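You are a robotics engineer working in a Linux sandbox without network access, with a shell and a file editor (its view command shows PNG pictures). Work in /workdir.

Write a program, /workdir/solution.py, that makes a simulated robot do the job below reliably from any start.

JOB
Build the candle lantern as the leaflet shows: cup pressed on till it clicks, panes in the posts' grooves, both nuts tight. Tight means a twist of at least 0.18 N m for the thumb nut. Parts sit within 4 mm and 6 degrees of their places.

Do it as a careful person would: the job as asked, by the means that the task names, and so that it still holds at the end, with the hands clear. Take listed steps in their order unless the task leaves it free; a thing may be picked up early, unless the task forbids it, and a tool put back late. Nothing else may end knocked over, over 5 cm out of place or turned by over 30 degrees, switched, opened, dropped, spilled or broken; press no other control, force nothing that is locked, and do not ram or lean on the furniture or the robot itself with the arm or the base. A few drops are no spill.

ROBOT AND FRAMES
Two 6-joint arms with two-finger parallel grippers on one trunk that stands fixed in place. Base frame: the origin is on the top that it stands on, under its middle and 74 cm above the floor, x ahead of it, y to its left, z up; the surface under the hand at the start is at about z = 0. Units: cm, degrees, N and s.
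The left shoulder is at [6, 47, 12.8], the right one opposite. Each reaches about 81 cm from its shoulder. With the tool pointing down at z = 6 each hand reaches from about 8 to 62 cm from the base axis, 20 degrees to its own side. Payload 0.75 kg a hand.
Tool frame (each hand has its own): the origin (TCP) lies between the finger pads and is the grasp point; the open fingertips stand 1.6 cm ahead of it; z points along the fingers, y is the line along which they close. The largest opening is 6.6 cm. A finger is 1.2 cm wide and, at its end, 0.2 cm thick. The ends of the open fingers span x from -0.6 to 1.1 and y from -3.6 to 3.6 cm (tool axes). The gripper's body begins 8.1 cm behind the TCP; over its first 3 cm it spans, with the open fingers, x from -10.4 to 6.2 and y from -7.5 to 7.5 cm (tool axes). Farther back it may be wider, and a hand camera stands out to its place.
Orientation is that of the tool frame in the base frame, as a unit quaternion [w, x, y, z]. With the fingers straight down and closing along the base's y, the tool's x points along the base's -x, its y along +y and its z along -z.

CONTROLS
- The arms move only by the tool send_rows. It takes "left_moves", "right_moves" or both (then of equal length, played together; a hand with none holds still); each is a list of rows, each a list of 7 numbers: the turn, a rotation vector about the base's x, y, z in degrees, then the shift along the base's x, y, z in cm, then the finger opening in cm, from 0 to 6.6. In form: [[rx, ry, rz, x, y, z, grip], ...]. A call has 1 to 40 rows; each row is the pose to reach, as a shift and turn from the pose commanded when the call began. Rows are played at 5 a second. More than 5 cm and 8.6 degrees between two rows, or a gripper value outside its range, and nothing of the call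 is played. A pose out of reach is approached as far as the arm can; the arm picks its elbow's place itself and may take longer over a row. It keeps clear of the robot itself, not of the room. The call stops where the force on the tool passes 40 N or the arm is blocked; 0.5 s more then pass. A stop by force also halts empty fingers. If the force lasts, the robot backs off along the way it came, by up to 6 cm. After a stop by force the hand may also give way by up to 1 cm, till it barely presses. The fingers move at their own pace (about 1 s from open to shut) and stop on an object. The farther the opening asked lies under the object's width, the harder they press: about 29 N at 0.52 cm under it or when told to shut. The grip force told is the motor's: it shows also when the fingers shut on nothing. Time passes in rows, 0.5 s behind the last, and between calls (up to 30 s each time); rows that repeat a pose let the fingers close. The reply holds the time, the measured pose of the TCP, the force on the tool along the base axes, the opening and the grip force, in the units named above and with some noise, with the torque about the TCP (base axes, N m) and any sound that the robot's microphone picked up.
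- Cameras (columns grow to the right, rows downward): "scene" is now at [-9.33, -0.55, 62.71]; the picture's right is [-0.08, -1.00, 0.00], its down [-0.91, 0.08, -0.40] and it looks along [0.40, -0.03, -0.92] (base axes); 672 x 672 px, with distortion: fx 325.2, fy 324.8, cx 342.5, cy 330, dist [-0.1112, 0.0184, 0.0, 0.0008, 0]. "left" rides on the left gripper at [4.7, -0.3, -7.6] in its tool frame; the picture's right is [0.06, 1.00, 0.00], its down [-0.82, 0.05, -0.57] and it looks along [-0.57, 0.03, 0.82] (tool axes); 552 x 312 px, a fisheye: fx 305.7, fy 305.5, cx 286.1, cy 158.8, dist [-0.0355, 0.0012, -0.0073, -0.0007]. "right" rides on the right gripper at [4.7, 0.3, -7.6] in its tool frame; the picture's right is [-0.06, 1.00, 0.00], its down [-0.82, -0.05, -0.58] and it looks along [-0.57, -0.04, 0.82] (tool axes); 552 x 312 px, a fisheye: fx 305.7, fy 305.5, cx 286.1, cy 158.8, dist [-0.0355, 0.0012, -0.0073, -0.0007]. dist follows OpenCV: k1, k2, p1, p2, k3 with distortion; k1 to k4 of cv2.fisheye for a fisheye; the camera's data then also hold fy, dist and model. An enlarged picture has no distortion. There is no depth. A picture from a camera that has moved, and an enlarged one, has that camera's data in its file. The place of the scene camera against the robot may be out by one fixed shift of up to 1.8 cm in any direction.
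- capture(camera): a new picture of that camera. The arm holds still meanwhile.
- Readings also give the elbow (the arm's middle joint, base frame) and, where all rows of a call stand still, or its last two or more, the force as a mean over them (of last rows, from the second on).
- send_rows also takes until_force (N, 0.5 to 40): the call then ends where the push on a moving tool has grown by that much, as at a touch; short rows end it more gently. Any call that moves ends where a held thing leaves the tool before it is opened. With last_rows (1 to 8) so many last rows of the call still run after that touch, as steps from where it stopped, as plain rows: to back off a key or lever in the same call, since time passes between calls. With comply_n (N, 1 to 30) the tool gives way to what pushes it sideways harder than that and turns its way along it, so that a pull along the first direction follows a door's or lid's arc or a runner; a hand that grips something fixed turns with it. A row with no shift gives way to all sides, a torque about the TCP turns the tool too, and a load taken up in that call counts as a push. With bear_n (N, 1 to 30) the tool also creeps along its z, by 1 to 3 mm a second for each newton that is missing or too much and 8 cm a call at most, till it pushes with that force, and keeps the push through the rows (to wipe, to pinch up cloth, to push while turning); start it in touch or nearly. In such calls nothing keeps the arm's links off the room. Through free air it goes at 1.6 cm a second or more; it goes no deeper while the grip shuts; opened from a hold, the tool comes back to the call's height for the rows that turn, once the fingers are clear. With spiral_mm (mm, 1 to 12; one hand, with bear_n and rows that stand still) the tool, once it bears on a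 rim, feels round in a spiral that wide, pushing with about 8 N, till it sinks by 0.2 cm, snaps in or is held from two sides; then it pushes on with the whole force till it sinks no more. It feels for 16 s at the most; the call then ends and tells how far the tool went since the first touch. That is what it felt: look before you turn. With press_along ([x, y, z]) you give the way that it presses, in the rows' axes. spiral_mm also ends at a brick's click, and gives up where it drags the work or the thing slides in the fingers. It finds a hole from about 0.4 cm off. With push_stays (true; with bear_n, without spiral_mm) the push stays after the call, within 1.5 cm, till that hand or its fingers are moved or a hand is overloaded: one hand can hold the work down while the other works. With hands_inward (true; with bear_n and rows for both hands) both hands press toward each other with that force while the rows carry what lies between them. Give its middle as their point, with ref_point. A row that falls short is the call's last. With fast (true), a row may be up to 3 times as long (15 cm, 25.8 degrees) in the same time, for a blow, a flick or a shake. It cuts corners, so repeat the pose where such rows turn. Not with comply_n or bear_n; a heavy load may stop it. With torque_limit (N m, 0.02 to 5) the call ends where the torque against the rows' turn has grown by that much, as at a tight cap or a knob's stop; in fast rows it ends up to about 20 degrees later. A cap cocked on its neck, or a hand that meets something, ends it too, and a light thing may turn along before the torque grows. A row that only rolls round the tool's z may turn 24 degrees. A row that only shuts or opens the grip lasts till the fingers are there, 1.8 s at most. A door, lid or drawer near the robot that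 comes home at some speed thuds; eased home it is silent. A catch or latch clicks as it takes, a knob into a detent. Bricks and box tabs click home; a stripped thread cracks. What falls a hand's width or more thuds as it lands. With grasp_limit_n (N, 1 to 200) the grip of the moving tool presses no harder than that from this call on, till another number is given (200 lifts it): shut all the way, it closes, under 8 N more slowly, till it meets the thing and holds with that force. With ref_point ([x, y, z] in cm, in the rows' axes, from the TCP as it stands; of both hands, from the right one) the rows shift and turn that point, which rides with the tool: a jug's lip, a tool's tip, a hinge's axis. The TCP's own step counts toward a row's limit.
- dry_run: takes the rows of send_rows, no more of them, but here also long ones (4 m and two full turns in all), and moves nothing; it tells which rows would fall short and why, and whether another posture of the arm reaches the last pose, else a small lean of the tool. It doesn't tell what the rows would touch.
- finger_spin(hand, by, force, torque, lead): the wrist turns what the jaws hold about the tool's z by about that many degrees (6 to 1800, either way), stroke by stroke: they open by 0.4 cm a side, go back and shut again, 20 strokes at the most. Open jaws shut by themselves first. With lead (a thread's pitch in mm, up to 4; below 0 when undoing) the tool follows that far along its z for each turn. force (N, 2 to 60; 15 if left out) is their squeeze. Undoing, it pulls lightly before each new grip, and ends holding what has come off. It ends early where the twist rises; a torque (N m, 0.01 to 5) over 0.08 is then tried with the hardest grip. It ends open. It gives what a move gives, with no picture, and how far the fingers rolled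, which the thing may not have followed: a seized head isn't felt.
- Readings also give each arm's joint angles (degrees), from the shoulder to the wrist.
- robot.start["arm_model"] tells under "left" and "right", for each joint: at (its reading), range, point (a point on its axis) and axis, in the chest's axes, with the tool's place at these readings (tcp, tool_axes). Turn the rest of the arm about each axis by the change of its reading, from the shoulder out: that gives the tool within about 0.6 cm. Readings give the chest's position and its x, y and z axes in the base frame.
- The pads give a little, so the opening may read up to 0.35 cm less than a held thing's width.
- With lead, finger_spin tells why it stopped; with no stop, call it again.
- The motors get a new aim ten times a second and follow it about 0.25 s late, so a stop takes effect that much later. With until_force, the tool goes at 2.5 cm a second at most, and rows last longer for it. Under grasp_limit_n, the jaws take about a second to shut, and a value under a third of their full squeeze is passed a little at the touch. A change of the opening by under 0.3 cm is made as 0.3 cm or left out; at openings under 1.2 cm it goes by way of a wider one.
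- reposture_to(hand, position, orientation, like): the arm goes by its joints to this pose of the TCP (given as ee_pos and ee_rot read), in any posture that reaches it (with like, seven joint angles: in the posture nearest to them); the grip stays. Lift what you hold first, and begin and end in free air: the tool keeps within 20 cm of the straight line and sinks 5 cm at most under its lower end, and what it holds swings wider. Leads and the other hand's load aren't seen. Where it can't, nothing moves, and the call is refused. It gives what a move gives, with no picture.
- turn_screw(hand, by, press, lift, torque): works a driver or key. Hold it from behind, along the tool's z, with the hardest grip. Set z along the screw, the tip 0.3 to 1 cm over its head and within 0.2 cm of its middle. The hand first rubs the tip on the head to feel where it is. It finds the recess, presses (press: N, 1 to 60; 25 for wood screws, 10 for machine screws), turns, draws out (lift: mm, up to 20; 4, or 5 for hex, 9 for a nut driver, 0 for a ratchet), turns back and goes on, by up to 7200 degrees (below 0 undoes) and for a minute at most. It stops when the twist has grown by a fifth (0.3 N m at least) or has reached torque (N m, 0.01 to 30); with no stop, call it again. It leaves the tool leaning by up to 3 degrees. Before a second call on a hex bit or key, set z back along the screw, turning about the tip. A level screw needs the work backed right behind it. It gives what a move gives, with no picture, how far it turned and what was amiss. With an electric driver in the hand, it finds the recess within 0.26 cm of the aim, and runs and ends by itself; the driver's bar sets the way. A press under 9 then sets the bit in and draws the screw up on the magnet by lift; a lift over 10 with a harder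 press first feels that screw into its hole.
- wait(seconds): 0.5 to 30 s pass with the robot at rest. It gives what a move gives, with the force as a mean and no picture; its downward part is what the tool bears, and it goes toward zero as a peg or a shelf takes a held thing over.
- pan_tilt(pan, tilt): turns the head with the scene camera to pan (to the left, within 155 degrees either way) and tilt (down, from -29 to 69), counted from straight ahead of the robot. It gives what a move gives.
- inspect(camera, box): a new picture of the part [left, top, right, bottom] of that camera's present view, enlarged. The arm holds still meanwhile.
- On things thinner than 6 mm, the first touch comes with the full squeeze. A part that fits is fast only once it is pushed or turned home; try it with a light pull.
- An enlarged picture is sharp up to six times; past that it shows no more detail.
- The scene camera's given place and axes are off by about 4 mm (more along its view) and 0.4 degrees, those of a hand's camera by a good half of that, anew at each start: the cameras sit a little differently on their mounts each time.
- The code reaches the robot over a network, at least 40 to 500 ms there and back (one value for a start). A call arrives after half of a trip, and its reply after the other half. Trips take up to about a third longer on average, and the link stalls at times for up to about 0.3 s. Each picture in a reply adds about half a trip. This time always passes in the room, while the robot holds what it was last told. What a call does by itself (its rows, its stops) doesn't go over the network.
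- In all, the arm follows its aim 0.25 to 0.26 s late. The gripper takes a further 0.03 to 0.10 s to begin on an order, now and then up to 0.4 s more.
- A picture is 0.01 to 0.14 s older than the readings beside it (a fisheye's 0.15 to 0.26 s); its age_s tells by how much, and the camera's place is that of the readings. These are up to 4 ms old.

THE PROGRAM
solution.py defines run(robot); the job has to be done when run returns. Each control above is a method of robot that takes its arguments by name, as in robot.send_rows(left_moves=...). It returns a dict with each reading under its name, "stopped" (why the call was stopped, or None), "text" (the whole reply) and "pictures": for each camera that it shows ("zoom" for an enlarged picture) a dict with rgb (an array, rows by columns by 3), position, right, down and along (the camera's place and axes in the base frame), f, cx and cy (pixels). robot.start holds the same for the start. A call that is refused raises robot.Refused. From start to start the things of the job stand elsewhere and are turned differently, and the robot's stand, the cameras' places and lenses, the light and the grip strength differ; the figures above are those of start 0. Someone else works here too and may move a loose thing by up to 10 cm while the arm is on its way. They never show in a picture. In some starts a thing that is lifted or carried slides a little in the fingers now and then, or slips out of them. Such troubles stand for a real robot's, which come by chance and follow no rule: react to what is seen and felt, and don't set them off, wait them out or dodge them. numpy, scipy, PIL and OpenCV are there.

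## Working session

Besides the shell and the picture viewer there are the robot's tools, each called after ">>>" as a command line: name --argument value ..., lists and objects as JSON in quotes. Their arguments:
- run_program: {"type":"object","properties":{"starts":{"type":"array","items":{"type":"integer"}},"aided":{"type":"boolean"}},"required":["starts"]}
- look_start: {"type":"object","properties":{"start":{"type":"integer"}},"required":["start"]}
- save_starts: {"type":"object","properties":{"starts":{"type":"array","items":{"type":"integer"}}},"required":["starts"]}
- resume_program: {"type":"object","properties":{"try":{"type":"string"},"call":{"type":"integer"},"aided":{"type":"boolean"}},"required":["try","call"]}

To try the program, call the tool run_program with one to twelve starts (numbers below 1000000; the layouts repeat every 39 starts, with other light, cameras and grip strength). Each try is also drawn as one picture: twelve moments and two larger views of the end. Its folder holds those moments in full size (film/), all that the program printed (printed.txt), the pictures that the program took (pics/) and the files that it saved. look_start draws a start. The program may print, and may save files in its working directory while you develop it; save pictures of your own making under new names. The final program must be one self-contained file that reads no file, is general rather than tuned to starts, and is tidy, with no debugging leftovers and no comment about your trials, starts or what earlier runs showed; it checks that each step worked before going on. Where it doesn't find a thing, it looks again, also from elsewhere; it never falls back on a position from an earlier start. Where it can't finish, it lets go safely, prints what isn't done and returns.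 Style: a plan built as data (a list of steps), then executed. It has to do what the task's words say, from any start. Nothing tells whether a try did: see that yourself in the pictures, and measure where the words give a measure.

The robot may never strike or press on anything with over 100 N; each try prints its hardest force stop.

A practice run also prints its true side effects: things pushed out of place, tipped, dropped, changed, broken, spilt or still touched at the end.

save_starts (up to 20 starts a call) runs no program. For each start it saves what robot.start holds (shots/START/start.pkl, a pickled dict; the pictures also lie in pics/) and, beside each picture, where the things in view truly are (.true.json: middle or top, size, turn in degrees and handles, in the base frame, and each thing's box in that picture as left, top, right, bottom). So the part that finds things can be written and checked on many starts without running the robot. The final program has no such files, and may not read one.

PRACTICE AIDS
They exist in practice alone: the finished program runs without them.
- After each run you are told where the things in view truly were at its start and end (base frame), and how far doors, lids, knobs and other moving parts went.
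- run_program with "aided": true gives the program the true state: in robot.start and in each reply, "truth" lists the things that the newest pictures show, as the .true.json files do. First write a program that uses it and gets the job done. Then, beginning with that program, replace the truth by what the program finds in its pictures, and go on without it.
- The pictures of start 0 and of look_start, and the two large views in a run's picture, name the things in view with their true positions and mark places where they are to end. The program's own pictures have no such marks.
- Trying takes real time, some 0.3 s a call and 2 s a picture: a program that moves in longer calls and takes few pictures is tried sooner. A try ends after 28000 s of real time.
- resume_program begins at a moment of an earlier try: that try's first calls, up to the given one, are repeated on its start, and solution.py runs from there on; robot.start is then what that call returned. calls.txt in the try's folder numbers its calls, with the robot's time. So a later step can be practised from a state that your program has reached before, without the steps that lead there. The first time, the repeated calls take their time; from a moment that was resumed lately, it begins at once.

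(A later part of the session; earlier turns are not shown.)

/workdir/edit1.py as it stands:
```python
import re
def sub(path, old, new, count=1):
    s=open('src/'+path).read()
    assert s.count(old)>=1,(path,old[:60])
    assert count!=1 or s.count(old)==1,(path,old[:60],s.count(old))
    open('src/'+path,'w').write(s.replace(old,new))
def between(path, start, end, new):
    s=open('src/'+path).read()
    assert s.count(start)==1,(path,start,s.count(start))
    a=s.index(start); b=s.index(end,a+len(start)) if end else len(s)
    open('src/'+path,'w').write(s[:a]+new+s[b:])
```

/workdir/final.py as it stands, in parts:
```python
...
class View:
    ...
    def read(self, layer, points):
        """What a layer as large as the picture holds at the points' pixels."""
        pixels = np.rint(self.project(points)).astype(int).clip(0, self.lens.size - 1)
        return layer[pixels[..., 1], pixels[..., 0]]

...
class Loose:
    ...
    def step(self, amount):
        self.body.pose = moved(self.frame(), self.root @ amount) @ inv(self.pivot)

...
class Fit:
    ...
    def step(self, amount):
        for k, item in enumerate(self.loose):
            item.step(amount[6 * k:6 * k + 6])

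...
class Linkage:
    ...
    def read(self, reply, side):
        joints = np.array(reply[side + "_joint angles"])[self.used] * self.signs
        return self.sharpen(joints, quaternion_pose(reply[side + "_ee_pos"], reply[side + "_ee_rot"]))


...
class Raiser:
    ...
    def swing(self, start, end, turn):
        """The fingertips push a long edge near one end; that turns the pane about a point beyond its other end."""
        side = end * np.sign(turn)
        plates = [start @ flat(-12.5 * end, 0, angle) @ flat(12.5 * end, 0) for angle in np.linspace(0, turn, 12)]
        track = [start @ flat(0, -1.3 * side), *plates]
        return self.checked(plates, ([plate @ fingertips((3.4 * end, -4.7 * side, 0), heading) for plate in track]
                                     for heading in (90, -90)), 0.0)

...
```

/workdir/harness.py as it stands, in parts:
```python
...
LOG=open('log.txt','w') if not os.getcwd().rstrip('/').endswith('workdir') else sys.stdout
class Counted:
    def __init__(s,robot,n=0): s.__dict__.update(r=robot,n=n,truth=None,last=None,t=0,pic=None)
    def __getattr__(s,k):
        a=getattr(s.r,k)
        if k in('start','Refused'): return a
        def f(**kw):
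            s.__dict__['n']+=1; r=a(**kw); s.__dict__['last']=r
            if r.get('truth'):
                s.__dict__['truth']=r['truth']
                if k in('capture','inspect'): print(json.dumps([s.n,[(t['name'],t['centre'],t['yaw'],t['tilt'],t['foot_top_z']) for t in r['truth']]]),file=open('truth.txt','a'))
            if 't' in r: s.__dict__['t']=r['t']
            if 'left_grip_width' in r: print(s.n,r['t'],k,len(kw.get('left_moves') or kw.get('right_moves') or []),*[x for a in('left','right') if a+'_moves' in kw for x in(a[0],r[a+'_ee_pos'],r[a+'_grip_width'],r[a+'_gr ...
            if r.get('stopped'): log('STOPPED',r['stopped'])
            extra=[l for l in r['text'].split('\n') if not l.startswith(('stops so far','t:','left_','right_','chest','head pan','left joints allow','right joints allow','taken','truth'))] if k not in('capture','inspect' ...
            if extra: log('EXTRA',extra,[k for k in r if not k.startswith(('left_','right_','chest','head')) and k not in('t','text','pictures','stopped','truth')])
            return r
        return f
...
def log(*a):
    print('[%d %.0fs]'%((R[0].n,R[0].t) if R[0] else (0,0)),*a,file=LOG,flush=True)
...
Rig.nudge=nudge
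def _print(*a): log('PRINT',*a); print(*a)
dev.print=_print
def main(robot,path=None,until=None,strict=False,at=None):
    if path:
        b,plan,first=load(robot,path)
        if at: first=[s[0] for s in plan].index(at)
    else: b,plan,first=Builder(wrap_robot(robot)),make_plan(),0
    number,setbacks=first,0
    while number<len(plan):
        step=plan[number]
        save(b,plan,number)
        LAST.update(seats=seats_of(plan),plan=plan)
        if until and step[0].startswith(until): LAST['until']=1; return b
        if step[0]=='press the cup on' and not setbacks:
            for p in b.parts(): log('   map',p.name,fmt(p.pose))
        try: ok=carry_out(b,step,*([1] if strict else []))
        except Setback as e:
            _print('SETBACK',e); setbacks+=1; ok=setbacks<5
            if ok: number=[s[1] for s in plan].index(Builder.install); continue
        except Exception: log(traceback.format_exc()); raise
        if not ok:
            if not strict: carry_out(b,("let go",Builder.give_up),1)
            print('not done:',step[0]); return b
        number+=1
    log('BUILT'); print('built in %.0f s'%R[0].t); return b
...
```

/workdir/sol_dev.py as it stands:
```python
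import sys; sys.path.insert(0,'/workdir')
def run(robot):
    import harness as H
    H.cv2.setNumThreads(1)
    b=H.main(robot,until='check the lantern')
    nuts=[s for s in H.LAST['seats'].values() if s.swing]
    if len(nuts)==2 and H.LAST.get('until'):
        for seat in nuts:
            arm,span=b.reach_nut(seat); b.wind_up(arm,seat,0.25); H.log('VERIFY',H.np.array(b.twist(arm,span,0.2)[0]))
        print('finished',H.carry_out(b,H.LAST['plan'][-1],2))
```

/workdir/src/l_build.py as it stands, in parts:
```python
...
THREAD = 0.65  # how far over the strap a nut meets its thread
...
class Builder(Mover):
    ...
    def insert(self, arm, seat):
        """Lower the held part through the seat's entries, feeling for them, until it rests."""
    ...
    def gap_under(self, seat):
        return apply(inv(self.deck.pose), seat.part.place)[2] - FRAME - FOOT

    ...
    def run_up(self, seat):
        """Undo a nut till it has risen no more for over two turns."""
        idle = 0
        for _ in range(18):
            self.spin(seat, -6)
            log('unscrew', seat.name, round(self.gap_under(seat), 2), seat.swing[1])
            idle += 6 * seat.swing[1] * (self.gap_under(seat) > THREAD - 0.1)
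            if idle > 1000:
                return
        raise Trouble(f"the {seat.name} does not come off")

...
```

```bash
cd /workdir; grep -v "still " runs/080_start142/log.txt | cut -c1-230 | head -50; grep unscrew runs/080_start142/log.txt | awk '{print $6}' | tr '\n' ' ' | cut -c1-600
```

```text
[922 0s] ===== check the lantern  cpu 2 rss 99 05:14
[929 1772s] AUDIT base 0.85/142 frame 0.88/286 hood 0.06/234 strap 0.61/273 cup 0.00/0 candle 0.00/0 nut 0.85/70 nut 0.86/62 post 0.69/77 post 0.65/49 post 0.00/0 post 0.00/0 pane 0.00/0 pane 0.71/26 pane 0.00/0 pane 0.00/0
[931 1777s] look r OK strap 0.62/97 hood 0.09/88 frame 0.80/134 nut 0.90/30 | hand [ 0.02 -0.02 -0.02 -0.08 -0.01 -0.03] 0.2s
[931 1777s] look r FAIL hood 0.13/310 | hand [0. 0. 0. 0. 0. 0.] | hood [0. 0. 0. 0. 0. 0.] 0.1s
[931 1777s] look r OK hood 0.69/371 | hand [ 0.    0.    0.01  0.02 -0.01 -0.  ] | hood [-0.21 -0.03  0.25 -7.59 -3.86 -5.9 ] 0.1s
[932 1782s] PRINT SETBACK out of its seat: hood
[932 1782s] ===== press the cup on  cpu 3 rss 208 05:15
[932 1782s] ===== put the candle in  cpu 3 rss 208 05:15
[932 1782s] ===== make room round the base  cpu 3 rss 208 05:15
[932 1782s] ===== put post 1 in  cpu 3 rss 208 05:15
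[932 1782s] ===== put post 2 in  cpu 3 rss 208 05:15
[932 1782s] ===== put post 3 in  cpu 3 rss 208 05:15
[932 1782s] ===== put post 4 in  cpu 3 rss 208 05:15
[932 1782s] ===== check the posts  cpu 3 rss 208 05:15
[934 1783s] AUDIT base 0.85/142 frame 0.86/300 hood 0.73/292 strap 0.61/263 cup 0.00/0 candle 0.41/6 nut 0.85/70 nut 0.87/62 post 0.69/77 post 0.64/49 post 0.00/0 post 0.00/0 pane 0.00/0 pane 0.69/27 pane 0.00/0 pane 0.00/0
[934 1783s] ===== slide pane 1 in  cpu 4 rss 208 05:15
[934 1783s] ===== slide pane 2 in  cpu 4 rss 208 05:15
[934 1783s] ===== slide pane 3 in  cpu 4 rss 208 05:15
[934 1783s] ===== slide pane 4 in  cpu 4 rss 208 05:15
[934 1783s] ===== check the panes  cpu 4 rss 208 05:15
[936 1786s] AUDIT base 0.85/142 frame 0.86/300 hood 0.73/291 strap 0.61/263 cup 0.00/0 candle 0.41/6 nut 0.85/70 nut 0.87/62 post 0.69/77 post 0.65/49 post 0.00/0 post 0.00/0 pane 0.00/0 pane 0.70/27 pane 0.00/0 pane 0.00/0
[936 1786s] ===== put the top frame on  cpu 5 rss 208 05:15
[936 1786s] ===== put the hood in  cpu 5 rss 208 05:15
[939 1792s] look r OK nut 0.78/67 base 0.78/208 frame 0.84/307 hood 0.76/369 | hand [-0.03 -0.02  0.01  0.01  0.07 -0.  ] | nut [ 0.01  0.03 -0.04 -0.   -0.1   0.04] | base [ 0.01 -0.   -0.   -0.   -0.   -0.08] 1.0s
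[950 1826s] look r OK nut 0.80/126 base 0.71/190 frame 0.83/335 hood 0.72/209 | hand [ 0.05  0.01 -0.05  0.08  0.02  0.09] | nut [ 0.01 -0.03 -0.04  0.14  0.07 -0.01] | base [-0.01  0.03  0.   -0.    0.   -0.07] 1.1s
[950 1826s] unscrew nut 2 0.08 80
[956 1852s] look r OK nut 0.84/132 base 0.76/190 frame 0.85/335 hood 0.72/210 | hand [ 0.   -0.03 -0.02  0.   -0.    0.01] | nut [-0.    0.    0.   -0.04  0.33 -0.02] | base [-0.03 -0.01  0.   -0.    0.   -0.01] 1.1s
[956 1852s] unscrew nut 2 0.19 80
[962 1876s] look r OK nut 0.86/128 base 0.80/172 frame 0.84/336 hood 0.72/211 | hand [ 0.    0.04 -0.    0.02  0.   -0.  ] | nut [ 0.01 -0.01 -0.02  0.08 -0.01  0.02] | base [-0.02  0.03 -0.   -0.    0.   -0.19] 1.1s
[962 1876s] unscrew nut 2 0.3 80
[968 1901s] look r OK nut 0.85/136 base 0.80/172 frame 0.85/337 hood 0.73/207 | hand [-0.01 -0.02  0.    0.01  0.    0.  ] | nut [-0.   -0.01  0.01 -0.21 -0.01 -0.03] | base [-0.03  0.04 -0.   -0.    0.   -0.21] 1.0s
[968 1901s] unscrew nut 2 0.44 80
[974 1925s] look r OK nut 0.84/137 base 0.79/172 frame 0.84/340 hood 0.74/212 | hand [-0.01  0.02  0.02  0.01 -0.01 -0.02] | nut [ 0.   -0.03 -0.06 -0.12  0.29 -0.09] | base [-0.04  0.02 -0.   -0.    0.   -0.08] 1.0s
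[974 1925s] unscrew nut 2 0.51 80
[980 1950s] look r OK nut 0.83/133 base 0.81/174 frame 0.86/344 hood 0.74/210 | hand [ 0.01 -0.   -0.01 -0.01  0.   -0.01] | nut [-0.01  0.01 -0.12 -0.13 -0.28 -0.03] | base [-0.02  0.    0.   -0.    0.   -0.07] 1.1s
[980 1950s] unscrew nut 2 0.51 80
[987 1976s] look r OK nut 0.83/136 base 0.79/175 frame 0.85/339 hood 0.74/208 | hand [-0.02 -0.01  0.01 -0.01  0.   -0.01] | nut [-0.   -0.01 -0.11 -0.07  0.23 -0.  ] | base [-0.   -0.03 -0.   -0.    0.    0.14] 1.3s
[987 1976s] unscrew nut 2 0.53 80
[993 2001s] look r OK nut 0.84/133 base 0.81/173 frame 0.85/346 hood 0.75/211 | hand [ 0.01  0.   -0.    0.02  0.   -0.  ] | nut [-0.01 -0.   -0.12 -0.04  0.07 -0.  ] | base [-0.    0.    0.   -0.    0.   -0.02] 1.2s
[993 2001s] unscrew nut 2 0.52 80
[999 2026s] look r OK nut 0.84/134 base 0.81/172 frame 0.85/343 hood 0.74/210 | hand [0.01 0.01 0.01 0.   0.01 0.01] | nut [ 0.01 -0.   -0.13 -0.12 -0.1  -0.03] | base [-0.    0.   -0.   -0.    0.   -0.02] 1.2s
[999 2026s] unscrew nut 2 0.51 80
[1005 2051s] look r OK nut 0.82/133 base 0.80/173 frame 0.85/346 hood 0.75/209 | hand [-0.01  0.02 -0.01  0.02 -0.    0.  ] | nut [-0.01  0.01 -0.12  0.15 -0.03 -0.  ] | base [-0.01 -0.01 -0.   -0.    0.    0.01] 1.2s
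[1005 2051s] unscrew nut 2 0.52 80
[1011 2076s] look r OK nut 0.82/132 base 0.80/174 frame 0.84/343 hood 0.75/210 | hand [-0.   -0.    0.01 -0.02  0.01  0.  ] | nut [-0.03  0.03 -0.13  0.08 -0.02  0.01] | base [-0.01 -0.03 -0.   -0.    0.    0.14] 1.2s
[1011 2076s] unscrew nut 2 0.52 80
[1017 2101s] look r OK nut 0.82/133 base 0.79/173 frame 0.84/343 hood 0.75/210 | hand [ 0.    0.01  0.02 -0.   -0.   -0.  ] | nut [ 0.02 -0.03 -0.13 -0.    0.12 -0.03] | base [-0.03  0.04 -0.   -0.    0.   -0.29] 1.2s
[1017 2101s] unscrew nut 2 0.52 80
[1023 2126s] look r OK nut 0.83/137 base 0.81/173 frame 0.84/344 hood 0.76/208 | hand [ 0.   -0.01  0.01  0.01 -0.02  0.  ] | nut [-0.   -0.   -0.11 -0.06  0.13  0.03] | base [-0.01 -0.01 -0.   -0.    0.    0.02] 1.3s
[1023 2126s] unscrew nut 2 0.53 80
0.08 0.19 0.3 0.44 0.51 0.51 0.53 0.52 0.51 0.52 0.52 0.52 0.53 0.53 0.52 0.52 0.51 0.51 0.51 0.51 0.51 0.5 0.52 0.52 0.51 0.51 0.53 0.53 0.51 0.51 0.52 0.51 0.51 0.51 0.5 0.5 0.5 0.5 0.49 0.5 0.5 0.51 0.51 0.51 0.51 0.51 0.51 0.51 0.49 0.5 0.51 0.51 0.51 0.51 0.49 0.5 0.51 0.51 0.5 0.51 0.5 0.5 0.5 0.5 0.5 0.48 0.5 0.51 0.5 0.52 0.5 0.5 0.51 0.52 0.51 0.5 0.49 0.5 0.5 0.5 0.51 0.5 0.5 0.5 0.51 0.52 0.5 0.51 0.51 0.5 0.51 0.51 0.51 0.5 0.5 0.5 0.5 0.51 0.5 0.48 0.49 0.5 0.51 0.51 0.51 0.51 0.52 0.51 0.5 0.52 0.5 0.51 0.49 0.52 0.52 0.51 0.5 0.51 0.5 0.51 0.5 0.49 0.49 0.51 0.51 0.5 0.51 0.5 0.
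```

```bash
cd /workdir; tail -1 runs/080_start142/raw.txt | awk '{print strftime("%H:%M",$NF)}'; head -1 runs/080_start142/raw.txt | awk '{print strftime("%H:%M",$NF)}'; cat > e2.py <<'EOF'
from edit1 import *
sub('l_build.py','''        """Undo a nut till it has risen no more for over two turns."""
        idle = 0
        for _ in range(18):
''','''        """Undo a nut till it is near the end of its thread, and then by four more turns."""
        beyond = 0
        for _ in range(16):
''')
sub('l_build.py','''            idle += 6 * seat.swing[1] * (self.gap_under(seat) > THREAD - 0.1)
            if idle > 1000:
''','''            beyond += 6 * seat.swing[1] * (self.gap_under(seat) > THREAD - 0.28)
            if beyond >= 4 * 360:
''')
EOF
python3 e2.py; python3 build.py
python3 - <<'EOF'
s=open('/workdir/harness.py').read()
s=s.replace("""            s.__dict__['n']+=1; r=a(**kw)""","""            if s.n>=LIMIT[0] or (len(TROUBLES)>=LIMIT[1] and len(set(TROUBLES[-LIMIT[1]:]))==1): log('ABORT'); raise Abort()
            s.__dict__['n']+=1; r=a(**kw)""")
s=s.replace("class Counted:","LIMIT=[2000,6]; TROUBLES=[]\nclass Abort(BaseException): pass\nclass Counted:")
s=s.replace("def _print(*a): log('PRINT',*a); print(*a)","def _print(*a): log('PRINT',*a); print(*a); TROUBLES.append(str(a))")
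s=s.replace("        except Exception: log(traceback","        except Abort: print('aborted:',step[0]); return b\n        except Exception: log(traceback")
open('/workdir/harness.py','w').write(s)
EOF
cat > solution.py <<'EOF'
import sys; sys.path.insert(0,'/workdir')
def run(robot):
    import harness as H
    H.cv2.setNumThreads(1); H.LIMIT[:]=1400,2
    b=H.main(robot,path='063_start142/state_922.pkl',at='check the lantern',until='run nut 1')
EOF
```

```text
07:37
05:14
3098 lines; long: []
```

>>> resume_program --try "063_start142" --call 922 --aided true

```text
start 142: the program ran to its end; ended at 2502 s after 333 calls; force stops 0; side effects: none; picture: runs/081_start142/film.png
truly, at the start (base frame, cm): lantern base middle [34.0, 2.0, 9.5], turned -179.0 degrees; beeswax candle middle [15.5, -30.6, 3.5], turned -93.0 degrees; corner post middle [37.5, 35.4, 8.5], turned -90.0 degrees; glass pane middle [35.5, -19.4, 7.0], turned 0.0 degrees; corner post middle [37.5, 29.8, 8.5], turned 0.0 degrees; glass pane middle [35.5, -24.4, 7.0], turned 0.0 degrees; corner post middle [37.5, 24.2, 8.5], turned -90.0 degrees; glass pane middle [35.5, -29.6, 7.0], turned 0.0 degrees; corner post middle [37.5, 18.6, 8.5], turned 180.0 degrees; glass pane middle [35.5, -34.4, 7.0], turned 0.0 degrees; top frame middle [6.8, 21.0, 0.8], turned 137.0 degrees; copper hood middle [2.6, -29.9, 2.8], turned -44.0 degrees; strap handle middle [27.4, -45.4, 3.8], turned 127.0 degrees; candle cup middle [10.9, 1.9, 1.7], turned 97.0 degrees; thumb nut middle [42.7, -8.2, 0.8], turned -166.0 degrees; thumb nut middle [20.8, -22.4, 0.8], turned 127.0 degrees
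truly, at the end (base frame, cm): lantern base middle [16.2, -5.4, 9.5], turned -137.0 degrees; corner post middle [23.1, -5.6, 8.7], turned 133.0 degrees; corner post middle [9.5, -5.2, 8.7], turned -47.0 degrees; glass pane middle [13.0, -1.8, 8.7], turned 43.0 degrees; corner post middle [16.5, 1.4, 8.7], turned -137.0 degrees; top frame middle [16.2, -5.4, 16.0], turned 43.0 degrees; copper hood middle [16.1, -5.4, 18.8], turned -137.0 degrees; strap handle middle [16.2, -5.5, 20.6], turned -136.0 degrees; thumb nut middle [22.4, 0.5, 18.5], turned -129.0 degrees; thumb nut middle [10.0, -11.2, 18.5], turned 152.0 degrees
SETBACK out of its seat: hood
```

```bash
cd /workdir; grep -v "still \|look . OK" runs/081_start142/log.txt | cut -c1-200 | sed -n 18,90p
```

```text
[934 1783s] ===== check the panes  cpu 5 rss 208 08:50
[936 1786s] AUDIT base 0.85/142 frame 0.87/299 hood 0.77/292 strap 0.62/263 cup 0.00/0 candle 0.41/6 nut 0.85/70 nut 0.87/62 post 0.69/77 post 0.65/49 post 0.00/0 post 0.00/0 pane 0.00/0 pane 0.69/27 
[936 1786s] ===== put the top frame on  cpu 5 rss 208 08:50
[936 1786s] ===== put the hood in  cpu 5 rss 208 08:50
[950 1827s] unscrew nut 2 0.08 80
[956 1852s] unscrew nut 2 0.18 80
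[964 1880s] unscrew nut 2 0.3 80
[970 1905s] unscrew nut 2 0.42 80
[976 1930s] unscrew nut 2 0.51 80
[982 1956s] unscrew nut 2 0.52 80
[986 1965s] SHIFT nut right 2.3 [ 10. -11.] [  8. -22.]
[998 1988s] INHAND nut sunk -0.14 [-0.08 -0.02  0.04  0.2  -0.42 -0.02] 0.77
[1030 2064s] unscrew nut 1 0.16 80
[1037 2089s] unscrew nut 1 0.27 80
[1047 2118s] unscrew nut 1 0.37 80
[1053 2142s] unscrew nut 1 0.49 80
[1059 2165s] unscrew nut 1 0.61 80
[1063 2175s] SHIFT nut right 1.6 [22.  0.] [34. -4.]
[1076 2204s] INHAND nut sunk 0.01 [-0.05 -0.02  0.01  0.01 -0.39 -0.01] 0.84
[1091 2231s] SHIFT strap right 1.5 [16. -6.] [ 24. -28.]
[1105 2256s] INHAND strap sunk -0.17 [ 0.05  0.04 -0.12 -0.34 -0.49 -0.35] 0.66
[1115 2272s] WAY hood right 0.8
[1129 2294s] INHAND hood sunk -0.05 [-0.09 -0.06 -0.    0.24 -0.95  0.52] 0.75
[1139 2309s] entry 0.8 -0.04389501566367926 [-0.   -0.06  0.31  0.07  0.   -0.09]
[1142 2314s] seated 0.06379279996120746 [-0.05  0.13  0.06  0.35 -0.09 -0.06]
[1146 2318s] DONE hood [-0.07  0.05  0.05  0.05  0.    0.04]
[1146 2318s] ===== put the strap on  cpu 31 rss 208 09:04
[1146 2318s] WAY strap right 1.1
[1159 2341s] INHAND strap sunk -0.00 [-0.02 -0.02 -0.16 -0.27  1.77  0.98] 0.63
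[1169 2358s] entry 2.1999999999999993 0.030574291902677686 [-0.02 -0.03  1.78 -0.32  0.1  -0.22]
[1171 2358s] swung 0.17 0.69 [ 0.03  0.07  0.03 -0.4   0.2  -0.46]
[1178 2370s] seated 0.20874384976552707 [ 0.1   0.14  0.21  0.77 -0.23 -0.23]
[1182 2374s] DONE strap [0.   0.   0.13 0.97 0.63 0.61]
[1182 2374s] ===== check the top  cpu 38 rss 224 09:06
[1186 2384s] AUDIT base 0.84/149 frame 0.90/292 hood 0.85/239 strap 0.68/318 cup 0.00/0 candle 0.00/0 post 0.68/69 post 0.65/48 post 0.00/0 post 0.00/0 pane 0.00/0 pane 0.56/27 pane 0.00/0 pane 0.00/0
[1186 2384s] ===== set nut 1 on its rod  cpu 38 rss 224 09:06
[1186 2384s] WAY nut 1 right 2.1
[1198 2407s] INHAND nut sunk -0.07 [ 0.02 -0.01 -0.05 -0.24  1.04  0.12] 0.79
[1209 2424s] entry 1.9199999999999993 0.005809462155969669 [-0.    0.01  1.48 -0.17 -0.06 -0.33]
[1217 2437s] seated 0.5912050929127496 [ 0.07  0.02  0.59  0.57 -0.31  0.08]
[1221 2440s] DONE nut 1 [0.02 0.03 0.6  0.09 0.13 0.06]
[1221 2440s] ===== set nut 2 on its rod  cpu 43 rss 224 09:08
[1221 2440s] WAY nut 2 right 2.8
[1234 2470s] INHAND nut sunk 0.01 [-0.01 -0.02 -0.02  0.18  0.35 -0.01] 0.83
[1246 2489s] entry 1.9199999999999993 0.021365062346774266 [ 0.05 -0.02  1.49  0.17 -0.43 -0.08]
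[1251 2497s] seated 0.5896490885005982 [ 0.03 -0.02  0.59  0.28 -0.38  0.02]
[1255 2501s] DONE nut 2 [ 0.03  0.01  0.61  0.12 -0.59  0.06]
[1255 2501s] ===== run nut 1 down  cpu 48 rss 224 09:10
```

```bash
cd /workdir; cp -r src src_bak9; sed -i 's/H.cv2.setNumThreads(1)/H.cv2.setNumThreads(1); H.LIMIT[:]=1750,5/' sol_dev.py; cp sol_dev.py solution.py; cat solution.py
```

```text
import sys; sys.path.insert(0,'/workdir')
def run(robot):
    import harness as H
    H.cv2.setNumThreads(1); H.LIMIT[:]=1750,5
    b=H.main(robot,until='check the lantern')
    nuts=[s for s in H.LAST['seats'].values() if s.swing]
    if len(nuts)==2 and H.LAST.get('until'):
        for seat in nuts:
            arm,span=b.reach_nut(seat); b.wind_up(arm,seat,0.25); H.log('VERIFY',H.np.array(b.twist(arm,span,0.2)[0]))
        print('finished',H.carry_out(b,H.LAST['plan'][-1],2))
```

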